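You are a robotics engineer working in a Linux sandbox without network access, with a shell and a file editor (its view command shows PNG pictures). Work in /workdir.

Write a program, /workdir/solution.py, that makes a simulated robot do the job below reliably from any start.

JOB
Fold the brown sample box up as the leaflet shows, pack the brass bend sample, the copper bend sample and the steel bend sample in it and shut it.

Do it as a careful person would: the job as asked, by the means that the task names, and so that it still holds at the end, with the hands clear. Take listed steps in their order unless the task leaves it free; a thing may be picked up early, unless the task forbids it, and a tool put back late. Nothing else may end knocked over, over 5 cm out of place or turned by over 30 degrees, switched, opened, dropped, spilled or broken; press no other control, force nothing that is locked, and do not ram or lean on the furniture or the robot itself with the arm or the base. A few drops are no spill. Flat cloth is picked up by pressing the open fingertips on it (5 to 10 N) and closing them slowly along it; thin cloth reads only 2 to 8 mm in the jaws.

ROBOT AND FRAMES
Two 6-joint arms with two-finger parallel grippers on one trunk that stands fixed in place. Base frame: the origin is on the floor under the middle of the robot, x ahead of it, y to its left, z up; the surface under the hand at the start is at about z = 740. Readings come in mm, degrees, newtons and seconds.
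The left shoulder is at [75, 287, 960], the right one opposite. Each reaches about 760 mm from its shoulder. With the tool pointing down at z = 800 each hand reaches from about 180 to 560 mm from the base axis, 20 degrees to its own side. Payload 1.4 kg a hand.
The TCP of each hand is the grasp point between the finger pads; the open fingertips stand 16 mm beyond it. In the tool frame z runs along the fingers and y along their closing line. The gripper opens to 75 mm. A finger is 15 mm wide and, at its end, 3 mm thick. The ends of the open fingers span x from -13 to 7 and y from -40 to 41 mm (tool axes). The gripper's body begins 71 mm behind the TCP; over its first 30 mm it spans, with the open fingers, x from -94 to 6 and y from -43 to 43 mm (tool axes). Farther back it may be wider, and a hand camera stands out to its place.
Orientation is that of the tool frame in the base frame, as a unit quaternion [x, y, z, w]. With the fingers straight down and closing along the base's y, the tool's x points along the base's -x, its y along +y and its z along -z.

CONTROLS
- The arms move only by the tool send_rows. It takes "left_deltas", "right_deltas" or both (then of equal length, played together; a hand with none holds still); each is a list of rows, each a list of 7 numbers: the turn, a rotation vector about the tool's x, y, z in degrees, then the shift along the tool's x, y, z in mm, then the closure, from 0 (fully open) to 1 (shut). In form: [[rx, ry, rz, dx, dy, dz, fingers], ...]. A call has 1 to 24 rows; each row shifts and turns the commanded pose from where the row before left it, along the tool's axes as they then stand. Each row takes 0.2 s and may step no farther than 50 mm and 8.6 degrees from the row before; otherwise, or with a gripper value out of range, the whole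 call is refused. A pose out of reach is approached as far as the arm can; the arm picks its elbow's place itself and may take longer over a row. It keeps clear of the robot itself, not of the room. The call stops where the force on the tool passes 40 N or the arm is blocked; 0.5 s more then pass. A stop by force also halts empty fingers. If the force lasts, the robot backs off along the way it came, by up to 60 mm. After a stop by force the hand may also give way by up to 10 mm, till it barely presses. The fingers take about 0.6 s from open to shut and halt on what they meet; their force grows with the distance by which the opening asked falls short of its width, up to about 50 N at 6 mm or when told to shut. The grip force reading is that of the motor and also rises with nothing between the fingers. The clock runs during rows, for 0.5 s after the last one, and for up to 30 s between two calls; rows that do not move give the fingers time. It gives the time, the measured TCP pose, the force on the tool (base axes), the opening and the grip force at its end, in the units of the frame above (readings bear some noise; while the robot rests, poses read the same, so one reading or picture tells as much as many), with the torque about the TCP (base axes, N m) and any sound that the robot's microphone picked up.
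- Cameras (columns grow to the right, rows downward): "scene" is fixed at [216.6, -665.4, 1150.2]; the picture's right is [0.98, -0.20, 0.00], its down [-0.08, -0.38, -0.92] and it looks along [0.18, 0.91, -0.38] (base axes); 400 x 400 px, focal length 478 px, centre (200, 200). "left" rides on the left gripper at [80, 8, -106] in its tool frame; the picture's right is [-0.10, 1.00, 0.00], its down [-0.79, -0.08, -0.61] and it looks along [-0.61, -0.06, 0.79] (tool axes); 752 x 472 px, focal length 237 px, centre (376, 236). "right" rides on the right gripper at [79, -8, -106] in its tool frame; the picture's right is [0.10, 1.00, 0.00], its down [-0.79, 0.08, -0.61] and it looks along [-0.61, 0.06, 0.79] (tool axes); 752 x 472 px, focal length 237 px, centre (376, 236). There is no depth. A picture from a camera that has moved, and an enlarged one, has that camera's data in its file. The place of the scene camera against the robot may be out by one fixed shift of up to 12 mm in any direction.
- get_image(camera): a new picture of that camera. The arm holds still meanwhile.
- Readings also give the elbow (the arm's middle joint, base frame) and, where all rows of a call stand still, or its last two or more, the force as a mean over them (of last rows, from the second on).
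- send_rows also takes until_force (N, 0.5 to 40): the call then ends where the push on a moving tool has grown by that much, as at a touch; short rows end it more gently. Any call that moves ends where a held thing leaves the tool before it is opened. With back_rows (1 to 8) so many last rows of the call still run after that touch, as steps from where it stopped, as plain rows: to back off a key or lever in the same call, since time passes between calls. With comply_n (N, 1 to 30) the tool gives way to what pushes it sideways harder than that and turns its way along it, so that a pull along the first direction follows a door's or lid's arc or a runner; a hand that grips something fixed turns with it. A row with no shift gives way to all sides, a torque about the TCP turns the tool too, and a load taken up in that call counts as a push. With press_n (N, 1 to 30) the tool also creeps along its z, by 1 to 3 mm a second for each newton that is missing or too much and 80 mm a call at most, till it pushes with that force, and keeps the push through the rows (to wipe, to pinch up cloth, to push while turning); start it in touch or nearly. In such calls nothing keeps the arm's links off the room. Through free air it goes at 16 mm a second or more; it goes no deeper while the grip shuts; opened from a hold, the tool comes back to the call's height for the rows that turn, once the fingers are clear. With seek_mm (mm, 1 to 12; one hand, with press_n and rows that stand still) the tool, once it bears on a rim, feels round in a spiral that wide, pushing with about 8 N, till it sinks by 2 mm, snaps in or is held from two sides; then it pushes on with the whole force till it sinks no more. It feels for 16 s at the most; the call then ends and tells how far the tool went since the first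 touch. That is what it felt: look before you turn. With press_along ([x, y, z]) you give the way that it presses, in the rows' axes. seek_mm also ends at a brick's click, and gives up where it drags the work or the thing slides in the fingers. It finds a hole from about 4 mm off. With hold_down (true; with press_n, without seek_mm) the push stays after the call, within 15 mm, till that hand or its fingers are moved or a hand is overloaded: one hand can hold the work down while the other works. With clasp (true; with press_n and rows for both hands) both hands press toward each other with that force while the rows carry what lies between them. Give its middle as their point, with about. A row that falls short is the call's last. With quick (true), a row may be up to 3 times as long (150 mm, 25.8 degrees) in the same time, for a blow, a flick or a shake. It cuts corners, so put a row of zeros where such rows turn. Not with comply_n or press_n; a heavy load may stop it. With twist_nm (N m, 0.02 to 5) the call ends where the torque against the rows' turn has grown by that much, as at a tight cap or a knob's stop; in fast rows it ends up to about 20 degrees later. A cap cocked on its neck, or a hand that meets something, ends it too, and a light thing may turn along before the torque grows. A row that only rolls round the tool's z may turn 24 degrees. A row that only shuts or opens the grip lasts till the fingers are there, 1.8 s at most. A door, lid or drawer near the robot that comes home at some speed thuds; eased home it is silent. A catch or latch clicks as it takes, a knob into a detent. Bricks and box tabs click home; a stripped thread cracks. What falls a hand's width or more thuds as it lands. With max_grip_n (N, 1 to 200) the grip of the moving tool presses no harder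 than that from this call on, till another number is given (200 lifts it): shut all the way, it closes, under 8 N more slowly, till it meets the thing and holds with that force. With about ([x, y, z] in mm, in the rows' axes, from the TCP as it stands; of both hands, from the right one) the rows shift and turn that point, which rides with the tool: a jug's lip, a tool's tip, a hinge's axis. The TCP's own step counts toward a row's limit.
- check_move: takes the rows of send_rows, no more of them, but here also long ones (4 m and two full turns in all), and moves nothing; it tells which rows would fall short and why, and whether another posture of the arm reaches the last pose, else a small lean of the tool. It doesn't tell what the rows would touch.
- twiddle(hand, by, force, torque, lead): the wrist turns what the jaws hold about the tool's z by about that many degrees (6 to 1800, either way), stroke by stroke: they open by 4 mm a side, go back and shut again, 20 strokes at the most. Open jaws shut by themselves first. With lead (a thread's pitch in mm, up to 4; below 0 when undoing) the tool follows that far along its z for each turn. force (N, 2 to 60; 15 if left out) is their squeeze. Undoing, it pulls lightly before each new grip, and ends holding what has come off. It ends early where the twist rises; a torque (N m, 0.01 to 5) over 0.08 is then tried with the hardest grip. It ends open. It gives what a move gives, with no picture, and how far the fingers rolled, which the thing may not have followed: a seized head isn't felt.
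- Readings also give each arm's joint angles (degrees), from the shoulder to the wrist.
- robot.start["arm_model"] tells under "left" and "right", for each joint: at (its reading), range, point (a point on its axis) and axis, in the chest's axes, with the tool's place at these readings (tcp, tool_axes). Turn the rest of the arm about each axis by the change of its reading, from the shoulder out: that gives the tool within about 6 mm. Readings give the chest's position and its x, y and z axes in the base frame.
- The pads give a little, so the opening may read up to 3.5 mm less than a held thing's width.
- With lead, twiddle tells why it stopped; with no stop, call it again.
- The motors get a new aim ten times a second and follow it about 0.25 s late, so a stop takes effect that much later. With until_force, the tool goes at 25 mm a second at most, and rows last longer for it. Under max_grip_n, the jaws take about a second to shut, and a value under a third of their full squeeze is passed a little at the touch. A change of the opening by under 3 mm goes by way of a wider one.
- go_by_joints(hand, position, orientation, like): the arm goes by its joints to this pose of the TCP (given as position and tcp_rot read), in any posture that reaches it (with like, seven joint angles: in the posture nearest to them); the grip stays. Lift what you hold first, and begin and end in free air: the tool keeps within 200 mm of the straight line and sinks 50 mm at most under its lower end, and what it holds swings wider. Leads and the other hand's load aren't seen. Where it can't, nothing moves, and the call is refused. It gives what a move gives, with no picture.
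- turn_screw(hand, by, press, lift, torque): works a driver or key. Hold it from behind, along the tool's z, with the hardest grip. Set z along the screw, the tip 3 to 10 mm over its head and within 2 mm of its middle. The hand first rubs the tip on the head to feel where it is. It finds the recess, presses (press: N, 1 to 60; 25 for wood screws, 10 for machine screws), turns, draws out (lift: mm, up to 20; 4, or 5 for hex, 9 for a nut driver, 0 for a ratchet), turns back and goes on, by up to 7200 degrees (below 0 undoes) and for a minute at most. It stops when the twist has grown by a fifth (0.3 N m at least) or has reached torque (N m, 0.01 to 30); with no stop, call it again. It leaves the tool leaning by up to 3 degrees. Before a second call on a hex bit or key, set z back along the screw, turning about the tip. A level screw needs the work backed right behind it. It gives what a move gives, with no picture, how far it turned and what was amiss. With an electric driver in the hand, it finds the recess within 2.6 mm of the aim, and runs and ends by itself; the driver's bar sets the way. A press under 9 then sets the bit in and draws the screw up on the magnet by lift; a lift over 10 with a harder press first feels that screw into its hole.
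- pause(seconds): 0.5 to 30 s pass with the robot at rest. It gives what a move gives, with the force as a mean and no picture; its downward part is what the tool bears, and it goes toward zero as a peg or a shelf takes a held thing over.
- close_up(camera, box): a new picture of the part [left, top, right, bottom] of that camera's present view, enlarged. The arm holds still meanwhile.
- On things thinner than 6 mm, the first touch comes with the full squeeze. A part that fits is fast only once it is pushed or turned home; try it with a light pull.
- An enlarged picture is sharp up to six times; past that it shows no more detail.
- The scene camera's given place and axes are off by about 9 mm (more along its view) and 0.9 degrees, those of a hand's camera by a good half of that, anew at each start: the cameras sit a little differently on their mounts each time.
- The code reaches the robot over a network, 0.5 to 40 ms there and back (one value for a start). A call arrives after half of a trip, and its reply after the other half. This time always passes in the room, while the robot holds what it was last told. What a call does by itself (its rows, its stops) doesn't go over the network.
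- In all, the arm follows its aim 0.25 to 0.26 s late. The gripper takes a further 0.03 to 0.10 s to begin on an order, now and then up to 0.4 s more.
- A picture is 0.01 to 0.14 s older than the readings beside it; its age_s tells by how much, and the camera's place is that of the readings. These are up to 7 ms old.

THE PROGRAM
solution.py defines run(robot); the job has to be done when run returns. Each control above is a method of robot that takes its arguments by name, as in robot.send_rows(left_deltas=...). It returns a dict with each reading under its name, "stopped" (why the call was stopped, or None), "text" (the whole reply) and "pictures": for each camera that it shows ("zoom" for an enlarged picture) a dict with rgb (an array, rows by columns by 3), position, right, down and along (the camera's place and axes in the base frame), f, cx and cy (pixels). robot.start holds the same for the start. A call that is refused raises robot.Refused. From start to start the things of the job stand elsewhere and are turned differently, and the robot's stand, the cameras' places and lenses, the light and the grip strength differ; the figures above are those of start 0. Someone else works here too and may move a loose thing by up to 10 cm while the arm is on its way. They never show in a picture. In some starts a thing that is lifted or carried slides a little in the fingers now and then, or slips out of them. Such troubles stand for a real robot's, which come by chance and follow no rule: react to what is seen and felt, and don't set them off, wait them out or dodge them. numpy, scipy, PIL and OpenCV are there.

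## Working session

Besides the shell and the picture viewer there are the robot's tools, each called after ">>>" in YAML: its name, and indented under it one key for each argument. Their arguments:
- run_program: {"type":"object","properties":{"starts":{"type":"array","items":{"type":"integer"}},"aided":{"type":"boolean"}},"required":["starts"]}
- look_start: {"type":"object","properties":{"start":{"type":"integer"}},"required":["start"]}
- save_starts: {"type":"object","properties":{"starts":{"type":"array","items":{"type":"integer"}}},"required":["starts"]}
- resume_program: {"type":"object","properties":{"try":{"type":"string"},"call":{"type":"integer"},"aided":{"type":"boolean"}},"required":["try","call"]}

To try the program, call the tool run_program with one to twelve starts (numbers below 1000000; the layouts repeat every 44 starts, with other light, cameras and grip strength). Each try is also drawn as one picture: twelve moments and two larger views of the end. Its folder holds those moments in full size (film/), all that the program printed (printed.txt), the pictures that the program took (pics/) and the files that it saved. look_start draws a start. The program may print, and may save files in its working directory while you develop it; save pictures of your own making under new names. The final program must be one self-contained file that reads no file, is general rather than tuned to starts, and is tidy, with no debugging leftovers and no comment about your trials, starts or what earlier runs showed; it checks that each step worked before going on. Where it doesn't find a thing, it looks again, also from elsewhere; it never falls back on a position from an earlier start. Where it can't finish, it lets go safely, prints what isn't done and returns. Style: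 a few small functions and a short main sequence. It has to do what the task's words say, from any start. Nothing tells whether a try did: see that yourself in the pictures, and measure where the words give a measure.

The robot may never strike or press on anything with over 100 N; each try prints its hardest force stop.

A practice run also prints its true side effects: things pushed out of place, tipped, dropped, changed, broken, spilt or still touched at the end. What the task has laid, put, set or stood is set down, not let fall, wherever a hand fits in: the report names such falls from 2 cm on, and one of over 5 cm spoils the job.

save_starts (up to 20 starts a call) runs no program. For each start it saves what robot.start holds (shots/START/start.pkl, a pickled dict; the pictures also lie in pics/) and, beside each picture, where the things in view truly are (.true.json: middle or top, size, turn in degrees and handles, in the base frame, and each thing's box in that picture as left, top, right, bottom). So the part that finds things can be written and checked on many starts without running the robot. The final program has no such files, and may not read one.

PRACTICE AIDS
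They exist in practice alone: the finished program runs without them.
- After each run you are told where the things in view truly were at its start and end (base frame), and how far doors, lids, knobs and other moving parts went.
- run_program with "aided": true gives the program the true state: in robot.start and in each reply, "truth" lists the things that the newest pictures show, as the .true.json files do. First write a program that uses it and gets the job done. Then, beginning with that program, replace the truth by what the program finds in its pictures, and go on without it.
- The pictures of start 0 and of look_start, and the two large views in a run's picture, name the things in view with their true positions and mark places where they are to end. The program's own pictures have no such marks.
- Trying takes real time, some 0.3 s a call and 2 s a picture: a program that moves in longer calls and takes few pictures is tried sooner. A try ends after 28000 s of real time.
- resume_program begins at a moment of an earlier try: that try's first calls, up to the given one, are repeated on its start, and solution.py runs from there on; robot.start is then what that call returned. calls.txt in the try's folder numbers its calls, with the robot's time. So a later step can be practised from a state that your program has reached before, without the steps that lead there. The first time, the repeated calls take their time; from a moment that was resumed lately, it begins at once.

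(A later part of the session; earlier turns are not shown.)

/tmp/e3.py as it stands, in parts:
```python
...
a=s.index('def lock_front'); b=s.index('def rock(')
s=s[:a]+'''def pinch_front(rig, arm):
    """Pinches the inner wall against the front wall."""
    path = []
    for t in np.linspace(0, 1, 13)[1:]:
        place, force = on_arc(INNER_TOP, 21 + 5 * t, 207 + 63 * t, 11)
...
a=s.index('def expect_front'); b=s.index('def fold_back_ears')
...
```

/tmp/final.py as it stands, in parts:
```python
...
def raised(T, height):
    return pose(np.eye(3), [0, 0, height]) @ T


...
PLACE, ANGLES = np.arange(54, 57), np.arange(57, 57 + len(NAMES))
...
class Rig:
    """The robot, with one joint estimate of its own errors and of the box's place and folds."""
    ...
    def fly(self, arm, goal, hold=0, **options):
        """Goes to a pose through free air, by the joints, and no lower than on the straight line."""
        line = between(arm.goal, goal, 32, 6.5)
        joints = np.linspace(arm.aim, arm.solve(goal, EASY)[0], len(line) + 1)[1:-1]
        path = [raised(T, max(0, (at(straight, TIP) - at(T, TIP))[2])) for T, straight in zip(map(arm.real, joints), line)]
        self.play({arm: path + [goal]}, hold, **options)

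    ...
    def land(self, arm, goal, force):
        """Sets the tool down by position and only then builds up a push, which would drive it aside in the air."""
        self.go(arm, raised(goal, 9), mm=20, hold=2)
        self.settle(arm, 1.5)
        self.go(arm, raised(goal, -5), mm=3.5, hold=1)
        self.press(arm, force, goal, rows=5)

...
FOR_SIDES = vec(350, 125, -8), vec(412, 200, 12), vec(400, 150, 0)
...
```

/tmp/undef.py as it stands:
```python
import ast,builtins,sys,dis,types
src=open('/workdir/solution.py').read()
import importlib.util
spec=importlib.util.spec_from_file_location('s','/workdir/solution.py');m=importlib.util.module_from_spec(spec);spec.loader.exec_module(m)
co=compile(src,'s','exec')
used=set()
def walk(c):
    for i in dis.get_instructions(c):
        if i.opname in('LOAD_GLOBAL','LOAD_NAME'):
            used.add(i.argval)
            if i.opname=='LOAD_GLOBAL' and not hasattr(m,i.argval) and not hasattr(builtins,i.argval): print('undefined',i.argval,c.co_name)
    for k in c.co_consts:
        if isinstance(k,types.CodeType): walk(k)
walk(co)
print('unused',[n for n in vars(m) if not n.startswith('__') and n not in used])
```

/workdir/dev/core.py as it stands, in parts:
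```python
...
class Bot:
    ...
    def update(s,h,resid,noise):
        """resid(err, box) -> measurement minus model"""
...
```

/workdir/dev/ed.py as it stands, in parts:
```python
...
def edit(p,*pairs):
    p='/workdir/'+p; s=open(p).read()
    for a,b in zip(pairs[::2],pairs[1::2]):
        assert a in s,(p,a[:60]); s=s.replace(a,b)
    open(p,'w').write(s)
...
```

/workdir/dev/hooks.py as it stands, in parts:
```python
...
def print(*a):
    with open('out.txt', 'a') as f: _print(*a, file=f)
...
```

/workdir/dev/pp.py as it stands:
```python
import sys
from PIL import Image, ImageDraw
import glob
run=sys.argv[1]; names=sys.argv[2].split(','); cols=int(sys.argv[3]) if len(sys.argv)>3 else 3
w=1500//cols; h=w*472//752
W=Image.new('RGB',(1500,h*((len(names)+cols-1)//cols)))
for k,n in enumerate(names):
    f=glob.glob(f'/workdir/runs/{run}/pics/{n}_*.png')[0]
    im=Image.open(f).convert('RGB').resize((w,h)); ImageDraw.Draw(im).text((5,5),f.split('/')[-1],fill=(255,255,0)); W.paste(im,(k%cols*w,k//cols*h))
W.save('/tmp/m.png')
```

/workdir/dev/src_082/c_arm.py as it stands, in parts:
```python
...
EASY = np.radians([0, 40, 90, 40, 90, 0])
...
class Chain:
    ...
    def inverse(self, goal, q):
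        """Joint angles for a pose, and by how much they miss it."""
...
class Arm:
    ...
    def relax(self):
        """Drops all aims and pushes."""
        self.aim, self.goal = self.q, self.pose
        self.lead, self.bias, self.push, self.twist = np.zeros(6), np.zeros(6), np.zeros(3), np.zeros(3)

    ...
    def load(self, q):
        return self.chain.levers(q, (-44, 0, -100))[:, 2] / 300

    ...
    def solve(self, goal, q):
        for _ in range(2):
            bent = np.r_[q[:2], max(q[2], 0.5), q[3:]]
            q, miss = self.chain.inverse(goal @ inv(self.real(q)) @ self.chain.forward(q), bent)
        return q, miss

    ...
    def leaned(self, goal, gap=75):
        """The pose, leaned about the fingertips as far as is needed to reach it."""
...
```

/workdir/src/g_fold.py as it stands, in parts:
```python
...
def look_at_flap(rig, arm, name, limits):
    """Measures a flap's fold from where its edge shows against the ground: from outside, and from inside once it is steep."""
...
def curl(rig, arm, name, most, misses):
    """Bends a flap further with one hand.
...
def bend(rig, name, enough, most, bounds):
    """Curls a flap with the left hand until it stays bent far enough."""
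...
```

```bash
cd /workdir; sed -n 1733,1885p solution.py; ls runs/086_start44/pics | grep png | tail -75 | tr '\n' ' '; grep -v "check_move\|send_rows$\|get_image$" runs/086_start44/calls.txt | head -20; grep -n "def park" -A22 solution.py
```

```text
def fold_back_ears(rig):
    left = rig.left
    arrange(rig, FOR_PACKING)
    park(rig, left)
    look_at_front(rig)
    grip_front(rig)
    rig.press(rig.right, (0, 0, -6))
    for ear in ('near back ear', 'far back ear'):
        for view in (190, 190, 170, 205):
            left.opening = 75
            rig.loosen(3, 2)
            look(rig, left, rig.tool((0, view, 110), -90, 0, -15))
            if ear_is_in(rig, ear):
                break
            fold_ear(rig, left, ear, 185)
        else:
            raise Trouble(f'the {ear} does not stay in')
    let_go(rig, rig.right)


def pack_samples(rig):
    arrange(rig, FOR_PACKING)
    park(rig, rig.left)
    for name in SAMPLES:
        look_at_front(rig)
        pack(rig, name)


# ---------------------------------------------------------------- shutting

def crease_lid(rig):
    """Bends the wings square, and the tuck less far, so that it will press on the front wall and hold the lid shut."""
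    for name, enough, most in (('far wing', 85, 182), ('near wing', 85, 182), ('tuck', 45, 110)):
        bend(rig, name, enough, most, FOR_FLAPS)


def lift_lid(rig, arm):
    """Lifts the lid by its tuck, so that it stays far enough off the table to get a finger under it."""
    tuck = rig.angle('tuck')

    def step(angle):
        angles, lid = np.zeros(len(NAMES)), min(angle, 9)
        angles[[NAMES.index(name) for name in ('back wall', 'lid', 'tuck')]] = angle, lid, tuck - angle / 4
        return rig.tool(at(folded(angles)[-1], (0, 293.4 + 20, 1.5)), 0, 90 - tuck - 0.75 * angle - lid, -10)

    arm.opening, arm.point = 35, TIP
    back = pose(np.eye(3), (0, 0, -45))
    rig.fly(arm, raised(step(0) @ back, 30))
    rig.play({arm: [step(0) @ back] + between(step(0) @ back, step(0), mm=12)}, 1)
    set_opening(rig, arm, 0, max_grip_n=20)
    rig.play({arm: [step(angle) for angle in np.linspace(0, 60, 16)[1:]]}, 1)
    rig.play({arm: [step(angle) for angle in np.linspace(60, 20, 9)[1:]]})
    set_opening(rig, arm, 40)
    rig.go(arm, arm.goal @ back, mm=15)


LID_CREASE = vec(0, 84.2, 52.4)


def turned(angle):
    """The way a panel points that has swung up from the lid's side by an angle."""
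    return vec(0, cos(angle), sin(angle))


def lid_step(rig, angle, reach=80, gap=0, push=None):
    """A fingertip behind the lid, which has turned by an angle in all; opened, the other one stands by the crease."""
    centre, radius = (vec(0, 84.2, 1.5), reach + 51) if angle < 90 else (LID_CREASE, reach)
    point = vec(0, -gap / 2 - 1.2, 16)
    goal = rig.tool(centre + radius * turned(angle) - 2 * turned(angle + 90), 0, np.interp(angle, [40, 90, 145, 190], [52, 35, 35, -10]), -15, point)
    if push is None:
        return goal, dict(point=point, opening=gap, push=rig.box[:3, :3] @ turned(angle + 90) * min(1, angle / 60) * 230 / radius)
    force, lever = push
    return goal, dict(point=point + (0, reach - lever, 0), opening=gap, push=rig.box[:3, :3] @ force)


def tuck_step(rig, v, z, force=0, roll=-22):
    """The shut fingers before the tuck, their upright face toward its edge."""
    return rig.tool((0, v, z), 0, roll, -10), dict(push=rig.box[:3, :3] @ vec(0, force, 0))


def look_at_lid(rig):
    """Measures the two folds of the lid; once both have been bent, they spring back alike."""
    rig.left.opening, rig.left.point = 75, TIP
    rig.loosen(4, 2)
    ranges = {('back wall', 'lid'): (25, 75, 94)} if rig.angle('lid') > 20 else {'back wall': (0, rig.angle('back wall'), 60)}
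    look(rig, rig.left, rig.left.leaned(rig.tool((-10, 200, 235), 0, 0, -15)), ranges)


def shut_lid(rig, arm, helper):
    """Swings the back wall up and the lid over, while the helper holds the tray down by its front wall."""
    helper.opening, helper.point = 0, TIP
    goal = rig.tool((0, -80, 55), 0, -45, -10)
    rig.fly(helper, raised(goal, 30), max_grip_n=30)
    rig.land(helper, goal, (0, 3, -13))
    look_at_lid(rig)
    arm.opening = 0
    start = rig.angle('back wall') - 8
    if rig.angle('lid') > 20:
        way = [(angle, 80) for angle in np.linspace(58, 90, 7)]
    else:
        way = [(start, reach) for reach in (215, 195, 175, 155)]
        way += [(angle, np.interp(angle, [50, 90], [138, 80])) for angle in np.linspace(start, 90, 13)]
    rig.fly(arm, raised(lid_step(rig, *way[0])[0], 70))
    rig.go(arm, lid_step(rig, *way[0])[0], mm=15)
    rig.play({arm: [lid_step(rig, *place) for place in way]})
    for name in ('back wall', 'lid'):
        rig.expect(name, 50, 8)
    rig.play({arm: [lid_step(rig, angle, 78, np.interp(angle, [100, 140], [0, 69])) for angle in np.linspace(90, 150, 15)[1:]]}, 1)
    rig.play({arm: [lid_step(rig, 150, 78, 69, ((0, -1, -force), 190 / force)) for force in np.linspace(3, 6, 4)]}, 1)
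    guide_tuck(rig, arm, helper)


def guide_tuck(rig, arm, helper):
    """Brings the lid down, while the helper's upright finger bends the tuck in behind the front wall."""
    rig.lift(helper, 8)
    rig.go(helper, tuck_step(rig, -122, 68, roll=-45)[0])
    rig.go(helper, tuck_step(rig, -112, 74)[0], hold=1)
    way = [(150 + 3 * t, -112 + 39 * t, 74 - 6 * t, np.clip(9 * t - 2.5, 0, 5.5)) for t in np.linspace(0, 1, 11)[1:]]
    way += [(153 + 15 * t, -73, max(61, 68 - 20 * t), 5.5 - 1.5 * t) for t in np.linspace(0, 1, 11)[1:]]
    for part in np.split(np.array(way), 4):
        rig.play({arm: [lid_step(rig, angle, 78, 69, ((0, -1 - 0.5 * force, -6 - force), (190 + 37 * force) / (6 + force))) for angle, _, _, force in part],
                  helper: [tuck_step(rig, *row[1:]) for row in part]}, 1)
    rig.play({arm: [lid_step(rig, 168 + 13 * t, 78, 69, ((0, 3 * t - 3, -10 - 5 * t), 36 + 24 * t)) for t in np.linspace(0, 1, 9)[1:]],
              helper: [tuck_step(rig, -73 - 25 * t, 61 + 6 * t, max(0, 4 - 16 * t)) for t in np.linspace(0, 1, 9)[1:]]}, 1)
    rig.back_out(helper, 50)
    rig.go(helper, tuck_step(rig, -190, 110)[0])
    rig.lift(arm, 60)
    park(rig, arm)


def shut_box(rig):
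    left, right = rig.left, rig.right
    for _ in range(6):
        look_at_lid(rig)
        if rig.angle('back wall') + rig.angle('lid') > 172:
            return
        if arrange(rig, FOR_LID):
            continue
        look_at_front(rig)
        if rig.angle('back wall') > 13:
            shut_lid(rig, left, right)
        else:
            grip_front(rig)
            rig.press(right, (0, 0, -6))
            rig.loosen(3, 2)
            look(rig, left, rig.tool((-30, 250, 110)))
            lift_lid(rig, left)
            let_go(rig, right)
            rig.expect('back wall', 20, 8)
    raise Trouble('the lid does not stay shut')


1670_left.png 1698_left.png 1725_left.png 1750_left.png 176_right.png 1781_left.png 1785_left.png 1788_left.png 179_right.png 1815_left.png 1842_left.png 1871_left.png 1874_left.png 1877_right.png 1891_left.png 1914_left.png 1917_right.png 1930_left.png 1971_left.png 225_right.png 268_left.png 271_left.png 300_left.png 329_left.png 353_left.png 356_left.png 380_left.png 398_left.png 412_left.png 430_left.png 433_left.png 436_left.png 464_left.png 478_left.png 490_left.png 507_left.png 510_left.png 530_left.png 533_left.png 536_left.png 537_left.png 553_right.png 575_left.png 578_left.png 579_left.png 582_left.png 585_left.png 586_left.png 604_right.png 626_left.png 629_left.png 630_left.png 633_left.png 636_left.png 652_right.png 684_right.png 749_left.png 754_right.png 779_right.png 783_right.png 798_left.png 799_left.png 812_left.png 813_left.png 816_left.png 817_left.png 831_left.png 832_left.png 843_right.png 846_right.png 880_right.png 899_right.png 951_right.png 954_right.png 957_right.png 778:def park(rig, arm):
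779-    """Takes a hand up and out to its own side, open."""
780-    goal = tool_pose((300, 380 if arm is rig.left else -330, TABLE + 195))
781-    if np.linalg.norm((goal - arm.goal)[:3, 3]) > 20:
782-        if at(arm.goal, TIP)[2] < TABLE + 65:
783-            rig.lift(arm, TABLE + 70 - at(arm.goal, TIP)[2])
784-        arm.opening, arm.point = 75, TIP
785-        rig.fly(arm, goal)
786-
787-
788-def sight(rig, arm, goal):
789-    """A picture from a pose, and where the camera then is."""
790-    arm.opening, arm.point = 75, TIP
791-    rig.fly(arm, goal, hold=2)
792-    return rig.picture(arm), arm.view(rig.state[arm.slots])
793-
794-
795-def find_box(rig):
796-    """Starts the estimate afresh from a picture of the whole table, taken from elsewhere after each mishap."""
797-    everything = np.arange(len(FIRST_GUESS))
798-    rig.forget(everything, FIRST_GUESS, FIRST_DOUBT)
799-    for arm in (rig.left, rig.right):
800-        arm.calibrated = False
```

View /workdir/runs/086_start44/film.png

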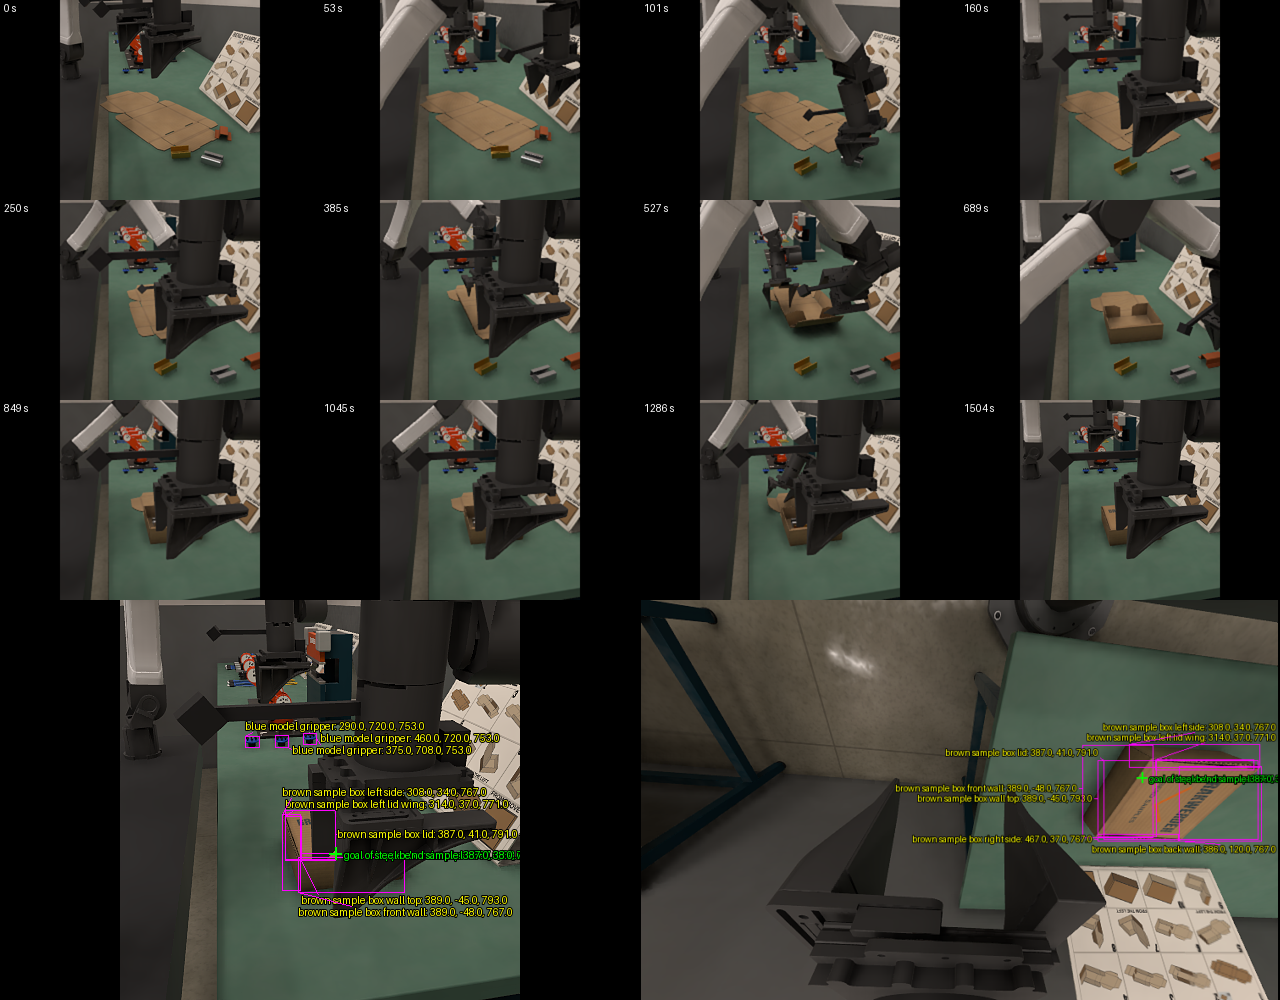

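```bash
cd /workdir && python3 - <<'E'
import glob,os,re,subprocess
for run in ('086_start44','086_start49','086_start51'):
    L=[l.split() for l in open(f'runs/{run}/calls.txt')]
    L=[l for l in L if len(l)>3 and l[0].isdigit()]
    out=[];n=0
    for l in L:
        if float(l[1])<820: continue
        if l[3]=='send_rows': n+=1
        elif l[3]=='get_image': out.append(f'{n}>[{l[0]}@{float(l[1]):.0f}]'); n=0
        elif l[3]!='check_move': out.append(l[3])
    print(run,' '.join(out))
fs=sorted(int(os.path.basename(f).split('_')[0]) for f in glob.glob('runs/086_start44/pics/*_left.png'))
fs=[f for f in fs if f>1050]; print(fs)
subprocess.run(['python3','dev/pp.py','086_start44',','.join(map(str,fs[:30])),'5'])
E
head -3 runs/086_start44/calls.txt
```

```text
086_start44 2>[1006@826] 13>[1033@845] 13>[1060@863] 14>[1089@886] 1>[1092@888] 13>[1119@907] 14>[1148@930] 1>[1151@932] 14>[1180@955] 1>[1183@958] 14>[1212@981] 1>[1215@984] 13>[1242@1002] 13>[1269@1020] 13>[1296@1039] 13>[1323@1057] 11>[1346@1073] 13>[1373@1096] 1>[1376@1098] 14>[1405@1119] 15>[1436@1143] 1>[1439@1145] 15>[1470@1170] 1>[1473@1172] 2>[1478@1178] 10>[1499@1193] 2>[1504@1199] 13>[1531@1217] 11>[1554@1234] 13>[1581@1252] 13>[1608@1271] 13>[1635@1289] 13>[1662@1307] 12>[1687@1327] 15>[1718@1352] 1>[1721@1354] 1>[1724@1358] 13>[1751@1376] 13>[1778@1394] 14>[1807@1414] 1>[1810@1417] 1>[1813@1420] 6>[1826@1430] 11>[1849@1451] 1>[1852@1453] 6>[1865@1462] 20>[1906@1500]
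086_start49 14>[998@841] 13>[1025@859] 14>[1054@879] 14>[1083@901] 1>[1086@902] 15>[1117@926] 1>[1120@928] 2>[1125@934] 11>[1148@950] 2>[1153@956] 12>[1178@973] 11>[1201@990] 11>[1224@1007] 12>[1249@1024] 13>[1276@1042] 13>[1303@1063] 16>[1336@1088] 1>[1339@1090] 1>[1342@1095] 13>[1369@1113] 11>[1392@1129] 13>[1419@1148] 1>[1422@1151] 1>[1425@1154] 7>[1440@1165] 11>[1463@1187] 1>[1466@1189] 7>[1481@1198] 20>[1522@1237]
086_start51 1>[966@820] 13>[993@838] 13>[1020@856] 13>[1047@876] 12>[1072@895] 16>[1105@921] 1>[1108@924] 1>[1111@926] 1>[1114@928] 13>[1141@946] 11>[1164@962] 14>[1193@983] 1>[1196@985] go_by_joints 17>[1232@1015] 1>[1235@1017] 1>[1238@1019] 2>[1243@1026] 10>[1264@1040] 2>[1269@1046] 1>[1272@1048] 1>[1275@1052] 11>[1298@1068] 12>[1323@1085] 12>[1348@1104] 1>[1351@1107] 1>[1354@1110] 7>[1369@1121] 11>[1392@1143] 1>[1395@1145] 7>[1410@1154] 20>[1451@1192]
[1060, 1087, 1115, 1144, 1147, 1175, 1204, 1207, 1237, 1240, 1269, 1272, 1300, 1327, 1354, 1382, 1405, 1432, 1435, 1465, 1496, 1499, 1531, 1534, 1565, 1592, 1616, 1643, 1670, 1698, 1725, 1750, 1781, 1785, 1788, 1815, 1842, 1871, 1874, 1891, 1914, 1930, 1971]
1 0.1 s check_move
2 2.0 s send_rows
3 2.1 s check_move
```

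View /tmp/m.png

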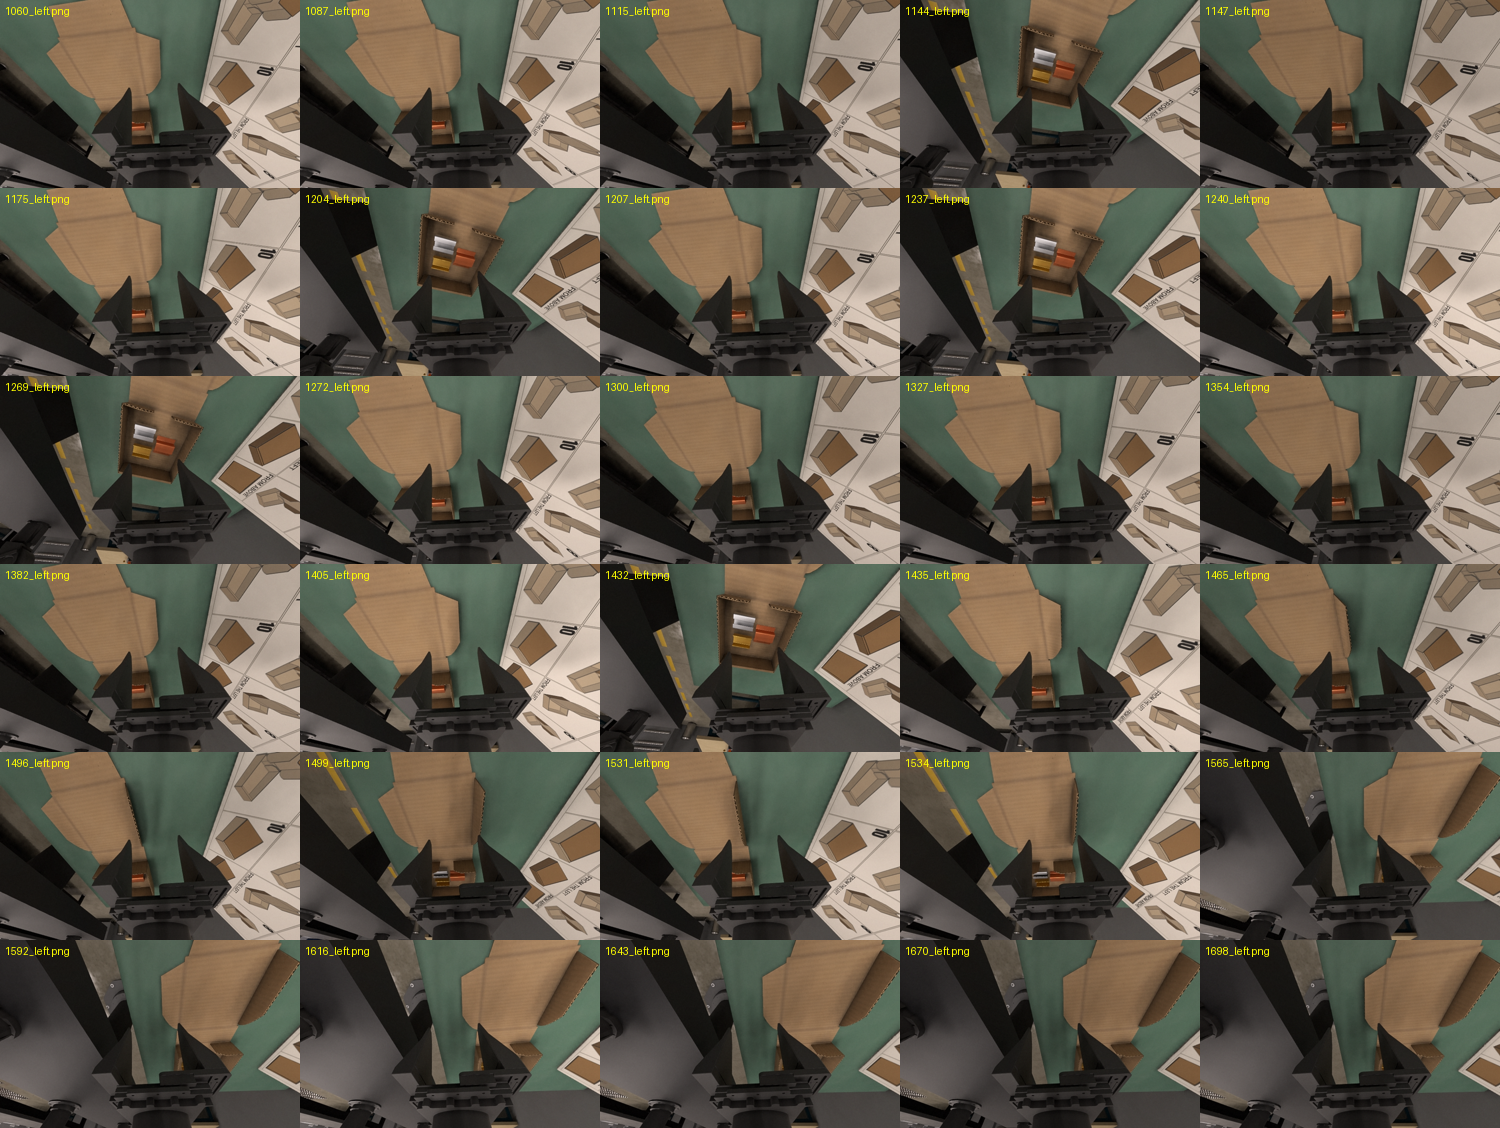

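```bash
cd /workdir && grep -n "mishaps" src/*.py; grep -n "def curl" -A28 src/*.py | grep -n "fly\|level\|land"; grep -n "def raise_sides" -A14 src/*.py; grep -n "    def bearing" -B8 src/*.py; cat dev/ed.py; cat dev/mock2.py | head -60
```

```text
src/d_rig.py:20:        self.clicks, self.mishaps, self.rolled, self.locked = 0, 0, False, False
src/e_look.py:61:    picture, _ = sight(rig, rig.left, tool_pose((270 + 15 * rig.mishaps, 110 + 70 * sin(120 * rig.mishaps), TABLE + 240)))
src/f_move.py:158:        if room(rig, rig.state[None, PLACE], bounds, finger)[0] >= min(4 * rig.mishaps, margin - 6 - moves):
src/g_fold.py:86:    misses = rig.mishaps
src/i_main.py:34:    for rig.mishaps in range(7):
17:src/g_fold.py-47-    level = (-2.3 if start < 6 else -1.0) - 0.9 * (misses % 4) * (start < 15)
19:src/g_fold.py-49-    goal, changes = step(level, 75)
21:src/g_fold.py-51-    rig.fly(arm, raised(goal, 75))
22:src/g_fold.py-52-    rig.land(arm, goal, (0, 0, -22))
24:src/g_fold.py-54-    note('pinch', rig, arm, name, 'land')
26:src/g_fold.py-56-    rig.play({arm: [step(level, gap, 6) for gap in np.linspace(75, touch, 4)[1:]]}, max_grip_n=13)
29:src/g_fold.py-59-    for roll in np.linspace(level, steepest, 7)[1:]:
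src/g_fold.py:149:def raise_sides(rig):
src/g_fold.py-150-    """Folds both sides up; first, while a hand fits there, it gives the front edge the slight bend that lets a finger under it."""
src/g_fold.py-151-    bend(rig, 'inner wall', 10, 0, FOR_SIDES)
src/g_fold.py-152-    for name in ('far side', 'near side'):
src/g_fold.py-153-        for enough in (10, 15, 18, 20):
src/g_fold.py-154-            if rig.angle(name) < 64:
src/g_fold.py-155-                bend(rig, name, enough, 0, FOR_SIDES)
src/g_fold.py-156-                sweep(rig, name)
src/g_fold.py-157-        if rig.angle(name) < 64:
src/g_fold.py-158-            raise Trouble(f'the {name} does not stay up')
src/g_fold.py-159-
src/g_fold.py-160-
src/g_fold.py-161-def ear_is_in(rig, name):
src/g_fold.py-162-    rig.expect(name, dark_fold(rig, rig.left, rig.picture(rig.left), name), 5)
src/g_fold.py-163-    rep(rig, rig.left, 'sees ear %.0f' % rig.angle(name))
src/c_arm.py-121-        camera, *parts = at(goal, [self.mount[:3, 3], (0, gap / 2, 16), (0, -gap / 2, 16), (-94, 43, -71), (-94, -43, -71),
src/c_arm.py-122-                                   (0, 43, -71), (0, -43, -71), (-44, 0, -220)])
src/c_arm.py-123-        if (camera[0] < 218 and camera[2] < 893) or min(part[0] for part in parts) < 192:
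src/c_arm.py-124-            return False
src/c_arm.py-125-        q, miss = self.solve(goal, EASY)
src/c_arm.py-126-        q = np.degrees(q)
src/c_arm.py-127-        return miss < 1 and q[2] > 35 and abs(q[3]) < 80 and abs(q[5]) < 110
src/c_arm.py-128-
src/c_arm.py:129:    def bearing(self, place):
import re
def edit(p,*pairs):
    p='/workdir/'+p; s=open(p).read()
    for a,b in zip(pairs[::2],pairs[1::2]):
        assert a in s,(p,a[:60]); s=s.replace(a,b)
    open(p,'w').write(s)
def swap(p,a,b,new):
    p='/workdir/'+p; s=open(p).read(); i=s.index(a); j=s.index(b,i) if b else len(s); open(p,'w').write(s[:i]+new+s[j:])
import sys,pickle,json,numpy as np,os
os.chdir('/tmp')
G={}; exec(open('/workdir/solution.py').read(),G); globals().update({k:v for k,v in G.items() if not k.startswith('__')})
print=G['_print']; s=sys.argv[1]; st=pickle.load(open(f'/workdir/shots/{s}/start.pkl','rb'))
SPH=np.load('/workdir/dev/spheres.npy'); WORST={}
def watch(m):
    import traceback
    fn='>'.join([f.name for f in traceback.extract_stack() if f.name not in('<module>','run','guarded','job','call','send','play','fly','go','slide','feel','_drag','_rake','_find_sample','send_rows','watch','land','press','lift')])
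    a=at(m.T['left'],SPH[:,:3]); b=at(m.T['right'],SPH[:,:3]*(1,-1,1))
    vals={'arms':(np.linalg.norm(a[:,None]-b,axis=2)-SPH[:,3][:,None]-SPH[:,3]).min()}
    for h,sg in(('left',1),('right',-1)):
        c=at(m.T[h],(80,8*sg,-106)); t=at(m.T[h],[(0,y*(m.r[h+'_finger_gap']/2+3),16) for y in(1,-1)])
        vals['body '+h]=min(max(c[0]-197,c[2]-872),max(t[:,0].min()-175,t[:,2].min()-855))
        q=np.array(m.r[h+'_joint angles'])[JOINTS]; lim=np.degrees(m.ch[h].limits); g=np.minimum(q-lim[:,0],lim[:,1]-q); g[2]=min(g[2],167-q[2]); vals['J%d '%(g.argmin()+1)+h]=g.min()*3
    for k,v in vals.items():
        if v<20: WORST[fn+' '+k]=min(WORST.get(fn+' '+k,99),round(v/(3 if k[0]=='J' else 1)))
class M:
    Refused=Exception
    def __init__(s): s.start=st; s.r={k:(v if k!='text' else '') for k,v in st.items() if k in('stopped','clock','text') or k.startswith(('left_','right_'))}; s.ch={h:Chain(st['arm_model'][h],vec(0,0,960)) for h in('left','right')}; s.T={h:pose(Rotation.from_quat(st[h+'_tcp_rot']).as_matrix(),st[h+'_position']) for h in s.ch}
    def check_move(s,**k): return dict(text='ok')
    def send_rows(s,**k):
        for n in range(max(len(v) for a,v in k.items() if 'deltas' in a)):
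          watch(s)
          for h in s.ch:
            for row in k.get(h+'_deltas',[])[n:n+1]:
                s.T[h]=s.T[h]@pose(rotv(np.radians(row[:3])),row[3:6]); a=np.array(s.r[h+'_joint angles'],float)
                q,e=s.ch[h].inverse(s.T[h],np.radians(a[JOINTS])); a[JOINTS]=np.degrees(q); s.r[h+'_joint angles']=a
                s.r[h+'_position']=s.T[h][:3,3]; s.r[h+'_tcp_rot']=Rotation.from_matrix(s.T[h][:3,:3]).as_quat(); s.r[h+'_finger_gap']=75*(1-row[6]); s.r[h+'_gripper_force']=5
        s.r['clock']+=.5+.2*max(len(v) for n,v in k.items() if 'deltas' in n); return dict(s.r)
    def pause(s,seconds): return dict(s.r)
def look(rig,arm,goal=None,ranges=None):
    if goal is not None: rig.fly(arm,goal,hold=2)
    for n,(a,m,b) in (ranges or {}).items():
      if 'front ear' in n: pass
      elif isinstance(n,tuple): [rig.expect(k,90,1) for k in n]
      else: rig.expect(n,m if n=="back wall" or m>=64 else m if ' ear' in n or n=='front wall' or m<3 or m==89 else min(m*1.4+5,55 if n=="tuck" else 73 if 'side' in n else 92),1)
    return 1
_grip=G['grip_front']
def grip_front(rig):
    try: _grip(rig)
    except Trouble as e:
        if 'not in' not in str(e): raise
G['grip_front']=grip_front
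G['look']=look; G['dark_fold']=lambda rig,e,p,n: rig.angle(n)
_lock=G['lock_front']
G['lock_front']=lambda rig,arm:(_lock(rig,arm),G['rock'](rig,arm,10,2800),True)[-1]
TR={}
import glob
for f in glob.glob(f'/workdir/shots/{s}/pics/*.true.json'): TR.update({t['name']:t for t in json.load(open(f))['things']})
POS={n:np.r_[TR[n+' bend sample']['centre'][:2],TR[n+' bend sample']['yaw']] for n in SAMPLES}; SEEN={}
def sight(rig,arm,goal):
    arm.opening,arm.point=75,TIP; rig.go(arm,goal,hold=2); P=Picture(st['pictures'][arm.name]); return P,arm.view(rig.state[arm.slots],arm.chain.inverse(axes_pose(np.eye(3),0*TIP) if 0 else pose(Rotation.from_quat(st[arm.name+'_tcp_rot']).as_matrix(),st[arm.name+'_position']),np.radians(np.array(st[arm.name+'_joint angles'])[JOINTS]))[0])
G['sight']=sight
G['spot_sample']=lambda n,S,al: POS[n] if al.mean()>.3 else np.r_[GRID[al].mean(0),0]
G['sample_pose']=lambda n,P,V,g: np.r_[g[:2],POS[n][2]] if np.allclose(g[:2],POS[n][:2],atol=15) else np.r_[g[:2],60]
_take=G['take']
def take(rig,n,g): _take(rig,n,g); m.r['right_finger_gap']=rig.right.gap=30; return True
_put=G['put']
def put(rig,g,h): _put(rig,g,h); return True
G['take'],G['put']=take,put
```

```bash
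cd /workdir && cp -r src dev/src_086 && python3 - <<'E'
import sys; sys.path.insert(0,'dev')
from ed import *
edit('src/c_arm.py',"    def bearing(self, place):","""    def stretched(self, goal):
        q, miss = self.solve(goal, EASY)
        return miss > 1 or q[2] < math.radians(31)

    def bearing(self, place):""")
edit('src/g_fold.py',"    rig.fly(arm, raised(goal, 75))\n    rig.land(arm, goal, (0, 0, -22))","    above = raised(goal, 75)\n    rig.fly(arm, arm.leaned(above) if arm.stretched(above) else above)\n    rig.land(arm, goal, (0, 0, -22))",
'''    """Folds both sides up; first, while a hand fits there, it gives the front edge the slight bend that lets a finger under it."""
    bend(rig, 'inner wall', 10, 0, FOR_SIDES)
    for name in ('far side', 'near side'):''','''    """Folds both sides up; first, while a hand fits there, it gives the front edge the slight bend that lets a finger under it.

    After a mishap the far side, which lies near the end of the arm's reach, is brought nearer.
    """
    bend(rig, 'inner wall', 10, 0, FOR_SIDES)
    for name, nearer in (('far side', 6 * min(rig.mishaps, 3)), ('near side', 0)):''',
"bend(rig, name, enough, 0, FOR_SIDES)","bend(rig, name, enough, 0, np.subtract(FOR_SIDES, (nearer, 0, 0)))")
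edit('src/i_main.py',"for rig.mishaps in range(7)","for rig.mishaps in range(10)")
edit('src/e_look.py',"270 + 15 * rig.mishaps,","270 + 15 * (rig.mishaps % 7),")
E
python3 dev/final.py && diff dev/final_086.py solution.py; cat > /tmp/r.py <<'E'
import pickle, sys, numpy as np, importlib.util
spec=importlib.util.spec_from_file_location('s','/workdir/solution.py');m=importlib.util.module_from_spec(spec);spec.loader.exec_module(m)
globals().update({k:v for k,v in vars(m).items() if not k.startswith('__')})
d, arms, calls, truth, start = pickle.load(open('/workdir/runs/087_start54/inner.ck','rb'))
class R: pass
r=R(); r.start=start
low=[]
def send(self, orders, **o):
    for arm,rows in orders.items():
        q=arm.q
        for T,_ in rows:
            q,miss=arm.chain.inverse(T,np.r_[q[:2],max(q[2],.5),q[3:]]); low.append((np.degrees(q[2]),miss))
        arm.q=arm.aim
Rig.send=send
m.look=lambda rig,arm,goal=None,ranges=None: goal is not None and rig.fly(arm,goal)
for name,xs,ys in (('far side',(386,399,405,412),(125,142,170)),('inner wall',(360,399,412),(125,150)),('far wing',(395,425),(5,40)),('near wing',(370,),(40,)),('tuck',(345,425),(5,90))):
 for x in xs:
  for y in ys:
    out=[]
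    for misses in range(4):
        rig=Rig(r); rig.state[:]=d['state']; rig.state[ANGLES]=0; rig.state[PLACE]=(x,y,-2); rig.left.relax(); low.clear()
        try:
            look_at_flap(rig,rig.left,name,(0,0,0)); curl(rig,rig.left,name,0,misses); a=np.array(low); out.append('%.0f/%.0f'%(a[:,0].min(),a[:,1].max()))
        except Trouble as e: out.append('X')
    print(name,x,y,*out)
E
time python3 /tmp/r.py
```

```text
1948 lines
423a424,427
>     def stretched(self, goal):
>         q, miss = self.solve(goal, EASY)
>         return miss > 1 or q[2] < math.radians(31)
> 
803c807
<     picture, _ = sight(rig, rig.left, tool_pose((270 + 15 * rig.mishaps, 110 + 70 * sin(120 * rig.mishaps), TABLE + 240)))
---
>     picture, _ = sight(rig, rig.left, tool_pose((270 + 15 * (rig.mishaps % 7), 110 + 70 * sin(120 * rig.mishaps), TABLE + 240)))
1350c1354,1355
<     rig.fly(arm, raised(goal, 75))
---
>     above = raised(goal, 75)
>     rig.fly(arm, arm.leaned(above) if arm.stretched(above) else above)
1441c1446,1449
<     """Folds both sides up; first, while a hand fits there, it gives the front edge the slight bend that lets a finger under it."""
---
>     """Folds both sides up; first, while a hand fits there, it gives the front edge the slight bend that lets a finger under it.
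> 
>     After a mishap the far side, which lies near the end of the arm's reach, is brought nearer.
>     """
1443c1451
<     for name in ('far side', 'near side'):
---
>     for name, nearer in (('far side', 6 * min(rig.mishaps, 3)), ('near side', 0)):
1446c1454
<                 bend(rig, name, enough, 0, FOR_SIDES)
---
>                 bend(rig, name, enough, 0, np.subtract(FOR_SIDES, (nearer, 0, 0)))
1917c1925
<     for rig.mishaps in range(7):
---
>     for rig.mishaps in range(10):
far side 386 125 42/0 39/0 35/0 42/0
far side 386 142 47/0 45/0 42/0 39/0
far side 386 170 50/0 50/0 50/0 48/0
far side 399 125 41/0 38/0 34/0 29/0
far side 399 142 38/0 34/0 41/0 38/0
far side 399 170 47/0 44/0 41/0 38/0
far side 405 125 36/0 32/0 26/0 18/0
far side 405 142 31/0 39/0 36/0 31/0
far side 405 170 42/0 39/0 36/0 42/0
far side 412 125 28/0 20/0 X X
far side 412 142 37/0 32/0 27/0 20/0
far side 412 170 36/0 32/0 40/0 36/0
inner wall 360 125 50/0 50/0 50/0 50/0
inner wall 360 150 47/0 47/0 47/0 47/0
inner wall 399 125 34/0 31/0 40/0 38/0
inner wall 399 150 42/0 42/0 42/0 42/0
inner wall 412 125 35/0 32/0 29/0 25/0
inner wall 412 150 41/0 38/0 36/0 34/0
far wing 395 5 56/0 56/0 56/0 56/0
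far wing 395 40 61/0 61/0 61/0 61/0
far wing 425 5 45/0 42/0 39/0 35/0
far wing 425 40 50/0 48/0 45/0 42/0
near wing 370 40 93/0 93/0 93/0 93/0
tuck 345 5 91/0 91/0 91/0 91/0
tuck 345 90 90/0 90/0 90/0 90/0
tuck 425 5 67/0 67/0 67/0 67/0
tuck 425 90 59/0 59/0 59/0 59/0
real	0m18.762s
user	0m18.650s
sys	0m0.288s
```

```bash
cd /workdir && cp solution.py dev/final_088.py && python3 /tmp/undef.py
```

```text
unused ['run']
```

>>> run_program:
  starts: [98,55,59,61,64,66,67,69,70,72,74,76]

```text
start 98: the program ran to its end; ended at 1459 s after 1825 calls; force stops 2, the hardest at 40 N; side effects: none; picture: runs/088_start98/film.png
truly, at the start (base frame, mm): brown sample box middle [415.0, 276.0, 742.0], turned -7.0 degrees; brass bend sample middle [592.0, 27.0, 749.0], turned -100.0 degrees; brown sample box inside top [415.0, 278.0, 743.0], turned -7.0 degrees; copper bend sample middle [459.0, -42.0, 749.0], turned -160.0 degrees; steel bend sample middle [627.0, -51.0, 749.0], turned -106.0 degrees; brown sample box left front ear middle [297.0, 181.0, 742.0], turned to 0.0 degrees (shut 90.0, open 0.0); brown sample box left side middle [311.0, 290.0, 742.0], turned to -0.0 degrees (shut 90.0, open 0.0); brown sample box front wall middle [400.0, 167.0, 742.0], turned to 0.0 degrees (shut 90.0, open 0.0); brown sample box wall top middle [397.0, 139.0, 742.0], turned to 0.0 degrees (shut 90.0, open 0.0); brown sample box inner wall middle [393.0, 110.0, 742.0], turned to 0.0 degrees (shut 90.0, open 0.0); brown sample box left back ear middle [325.0, 398.0, 742.0], turned to -0.0 degrees (shut 90.0, open 0.0); brown sample box back wall middle [429.0, 385.0, 742.0], turned to -0.1 degrees (shut 90.0, open 0.0); brown sample box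 right front ear middle [504.0, 153.0, 742.0], turned to 0.0 degrees (shut 90.0, open 0.0); brown sample box right side middle [518.0, 263.0, 742.0], turned to -0.0 degrees (shut 90.0, open 0.0); brown sample box right back ear middle [532.0, 371.0, 742.0], turned to -0.0 degrees (shut 90.0, open 0.0); brown sample box left lid wing middle [349.0, 504.0, 741.0], turned to 0.0 degrees (shut 90.0, open 0.0)
truly, at the end (base frame, mm): brown sample box inside top [389.0, 35.0, 743.0], turned 1.0 degrees; brown sample box left back ear middle [337.0, 113.0, 767.0], turned to 89.6 degrees (shut 90.0, open 0.0); brown sample box back wall middle [387.0, 117.0, 767.0], turned to 89.8 degrees (shut 90.0, open 0.0); brown sample box wall top middle [391.0, -48.0, 793.0], turned to 80.1 degrees (shut 90.0, open 0.0); brown sample box left front ear middle [341.0, -49.0, 767.0], turned to 89.6 degrees (shut 90.0, open 0.0); brown sample box front wall middle [391.0, -51.0, 767.0], turned to 89.5 degrees (shut 90.0, open 0.0); brown sample box inner wall middle [391.0, -44.0, 768.0], turned to 99.0 degrees (shut 90.0, open 0.0); brown sample box lid flap middle [391.0, -41.0, 771.0], turned to 89.7 degrees (shut 90.0, open 0.0); brown sample box lid middle [389.0, 38.0, 792.0], turned to 90.5 degrees (shut 90.0, open 0.0); brown sample box left lid wing middle [316.0, 33.0, 772.0], turned to 92.7 degrees (shut 90.0, open 0.0); brown sample box left side middle [310.0, 31.0, 767.0], turned to 89.2 degrees (shut 90.0, open 0.0); brown sample box right side middle [468.0, 35.0, 767.0], turned to 89.2 degrees (shut 90.0, open 0.0)
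truly, parts that move: brown sample box left front ear turns from 90 (shut) to 0 (open) degrees: 0 at the start, -9.6 to 162.9 on the way, 89.6 at the end; brown sample box left side turns from 90 (shut) to 0 (open) degrees: -0 at the start, -0 to 139.8 on the way, 89.2 at the end; brown sample box front wall turns from 90 (shut) to 0 (open) degrees: 0 at the start, -0.1 to 91.2 on the way, 89.5 at the end; brown sample box wall top turns from 90 (shut) to 0 (open) degrees: 0 at the start, 0 to 98.6 on the way, 80.1 at the end; brown sample box inner wall turns from 90 (shut) to 0 (open) degrees: 0 at the start, 0 to 109.3 on the way, 99 at the end; brown sample box left back ear turns from 90 (shut) to 0 (open) degrees: -0 at the start, -9.6 to 172 on the way, 89.6 at the end; brown sample box back wall turns from 90 (shut) to 0 (open) degrees: -0.1 at the start, -0.2 to 90.5 on the way, 89.8 at the end; brown sample box right front ear turns from 90 (shut) to 0 (open) degrees: 0 at the start, -5.5 to 159.6 on the way, 89.6 at the end
crease_lid: the far wing does not stay bent
crease_lid: stopped in row 2 (left hand): the force on the tool passed its limit at 40 N (the readings are from after the stop); the commanded pose is now the measured one
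crease_lid: stopped in row 3 (left hand): the force on the tool passed its limit at 40 N (the readings are from after the stop); the commanded pose is now the measured one

start 55: the program ran to its end; ended at 1262 s after 1562 calls; force stops 0; side effects: none; picture: runs/088_start55/film.png
truly, at the start (base frame, mm): brown sample box middle [323.0, 50.0, 742.0], turned -12.0 degrees; brass bend sample middle [385.0, -201.0, 749.0], turned -130.0 degrees; brown sample box inside top [324.0, 52.0, 743.0], turned -12.0 degrees; copper bend sample middle [308.0, -187.0, 749.0], turned 112.0 degrees; steel bend sample middle [476.0, -133.0, 749.0], turned -39.0 degrees; brown sample box left side middle [221.0, 72.0, 742.0], turned to -0.0 degrees (shut 90.0, open 0.0); brown sample box front wall middle [301.0, -57.0, 742.0], turned to 0.0 degrees (shut 90.0, open 0.0); brown sample box left front ear middle [198.0, -36.0, 742.0], turned to 0.0 degrees (shut 90.0, open 0.0); brown sample box wall top middle [295.0, -85.0, 742.0], turned to 0.0 degrees (shut 90.0, open 0.0); brown sample box inner wall middle [289.0, -113.0, 742.0], turned to 0.0 degrees (shut 90.0, open 0.0); brown sample box back wall middle [346.0, 158.0, 742.0], turned to -0.1 degrees (shut 90.0, open 0.0); brown sample box right side middle [426.0, 29.0, 742.0], turned to -0.0 degrees (shut 90.0, open 0.0); brown sample box left back ear middle [244.0, 179.0, 742.0], turned to -0.0 degrees (shut 90.0, open 0.0); brown sample box right front ear middle [403.0, -79.0, 742.0], turned to 0.0 degrees (shut 90.0, open 0.0); brown sample box right back ear middle [448.0, 136.0, 742.0], turned to -0.0 degrees (shut 90.0, open 0.0); brown sample box lid middle [368.0, 260.0, 741.0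], turned to 0.1 degrees (shut 90.0, open 0.0)
truly, at the end (base frame, mm): brown sample box inside top [390.0, 48.0, 743.0], turned 1.0 degrees; brown sample box back wall middle [388.0, 130.0, 767.0], turned to 89.7 degrees (shut 90.0, open 0.0); blue model gripper middle [375.0, 658.0, 753.0], turned 90.0 degrees; brown sample box wall top middle [392.0, -35.0, 793.0], turned to 80.3 degrees (shut 90.0, open 0.0); leaflet middle [614.0, 273.0, 873.0], turned -91.0 degrees; brown sample box front wall middle [392.0, -38.0, 767.0], turned to 89.5 degrees (shut 90.0, open 0.0); brown sample box inner wall middle [391.0, -31.0, 768.0], turned to 98.8 degrees (shut 90.0, open 0.0); blue model gripper middle [460.0, 670.0, 753.0], turned 90.0 degrees; brown sample box lid middle [390.0, 51.0, 790.0], turned to 92.1 degrees (shut 90.0, open 0.0); brown sample box left lid wing middle [317.0, 47.0, 770.0], turned to 94.0 degrees (shut 90.0, open 0.0); brown sample box left side middle [311.0, 44.0, 767.0], turned to 89.4 degrees (shut 90.0, open 0.0); brown sample box right side middle [469.0, 47.0, 767.0], turned to 89.4 degrees (shut 90.0, open 0.0)
truly, parts that move: brown sample box left side turns from 90 (shut) to 0 (open) degrees: -0 at the start, -0 to 139 on the way, 89.4 at the end; brown sample box front wall turns from 90 (shut) to 0 (open) degrees: 0 at the start, -0.1 to 91.3 on the way, 89.5 at the end; brown sample box left front ear turns from 90 (shut) to 0 (open) degrees: 0 at the start, -8.4 to 165.9 on the way, 89.6 at the end; brown sample box wall top turns from 90 (shut) to 0 (open) degrees: 0 at the start, 0 to 98.1 on the way, 80.3 at the end; brown sample box inner wall turns from 90 (shut) to 0 (open) degrees: 0 at the start, 0 to 108.1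 on the way, 98.8 at the end; brown sample box back wall turns from 90 (shut) to 0 (open) degrees: -0.1 at the start, -0.6 to 90.5 on the way, 89.7 at the end; brown sample box right side turns from 90 (shut) to 0 (open) degrees: -0 at the start, -0 to 137.4 on the way, 89.4 at the end; brown sample box left back ear turns from 90 (shut) to 0 (open) degrees: -0 at the start, -8.3 to 172 on the way, 89.6 at the end

start 59: the program ran to its end; ended at 1153 s after 1435 calls; force stops 0; side effects: none; picture: runs/088_start59/film.png
truly, at the start (base frame, mm): brown sample box middle [447.0, 9.0, 742.0], turned -4.0 degrees; brass bend sample middle [391.0, -248.0, 749.0], turned 61.0 degrees; brown sample box inside top [447.0, 11.0, 743.0], turned -4.0 degrees; copper bend sample middle [396.0, -131.0, 752.0], turned -81.0 degrees; steel bend sample middle [257.0, -196.0, 749.0], turned 49.0 degrees; brown sample box left side middle [342.0, 17.0, 741.0], turned to 0.0 degrees (shut 90.0, open 0.0); brown sample box left back ear middle [351.0, 126.0, 741.0], turned to 0.0 degrees (shut 90.0, open 0.0); brown sample box left front ear middle [334.0, -92.0, 742.0], turned to 0.0 degrees (shut 90.0, open 0.0); brown sample box back wall middle [455.0, 119.0, 741.0], turned to -0.0 degrees (shut 90.0, open 0.0); brown sample box inner wall middle [434.0, -157.0, 741.0], turned to 0.0 degrees (shut 90.0, open 0.0); brown sample box front wall middle [438.0, -100.0, 741.0], turned to -0.0 degrees (shut 90.0, open 0.0); brown sample box wall top middle [436.0, -129.0, 741.0], turned to 0.0 degrees (shut 90.0, open 0.0); brown sample box left lid wing middle [369.0, 233.0, 741.0], turned to 0.0 degrees (shut 90.0, open 0.0); brown sample box lid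 middle [463.0, 223.0, 741.0], turned to 0.0 degrees (shut 90.0, open 0.0); brown sample box right side middle [551.0, 1.0, 742.0], turned to -0.0 degrees (shut 90.0, open 0.0); brown sample box right back ear middle [559.0, 110.0, 742.0], turned to 0.0 degrees (shut 90.0, open 0.0)
truly, at the end (base frame, mm): brown sample box inside top [400.0, 43.0, 743.0], turned 2.0 degrees; brown sample box left back ear middle [347.0, 121.0, 767.0], turned to 89.6 degrees (shut 90.0, open 0.0); brown sample box back wall middle [397.0, 127.0, 767.0], turned to 87.6 degrees (shut 90.0, open 0.0); brown sample box wall top middle [402.0, -39.0, 793.0], turned to 85.7 degrees (shut 90.0, open 0.0); brown sample box left front ear middle [352.0, -41.0, 767.0], turned to 89.6 degrees (shut 90.0, open 0.0); blue model gripper middle [375.0, 658.0, 753.0], turned 90.0 degrees; brown sample box front wall middle [402.0, -43.0, 767.0], turned to 89.5 degrees (shut 90.0, open 0.0); brown sample box inner wall middle [402.0, -36.0, 768.0], turned to 93.4 degrees (shut 90.0, open 0.0); brown sample box lid middle [399.0, 49.0, 790.0], turned to 94.4 degrees (shut 90.0, open 0.0); brown sample box left lid wing middle [324.0, 44.0, 770.0], turned to 88.0 degrees (shut 90.0, open 0.0); blue model gripper middle [460.0, 670.0, 753.0], turned 90.0 degrees; brown sample box left side middle [321.0, 39.0, 767.0], turned to 89.6 degrees (shut 90.0, open 0.0); brown sample box right side middle [479.0, 44.0, 767.0], turned to 89.6 degrees (shut 90.0, open 0.0)
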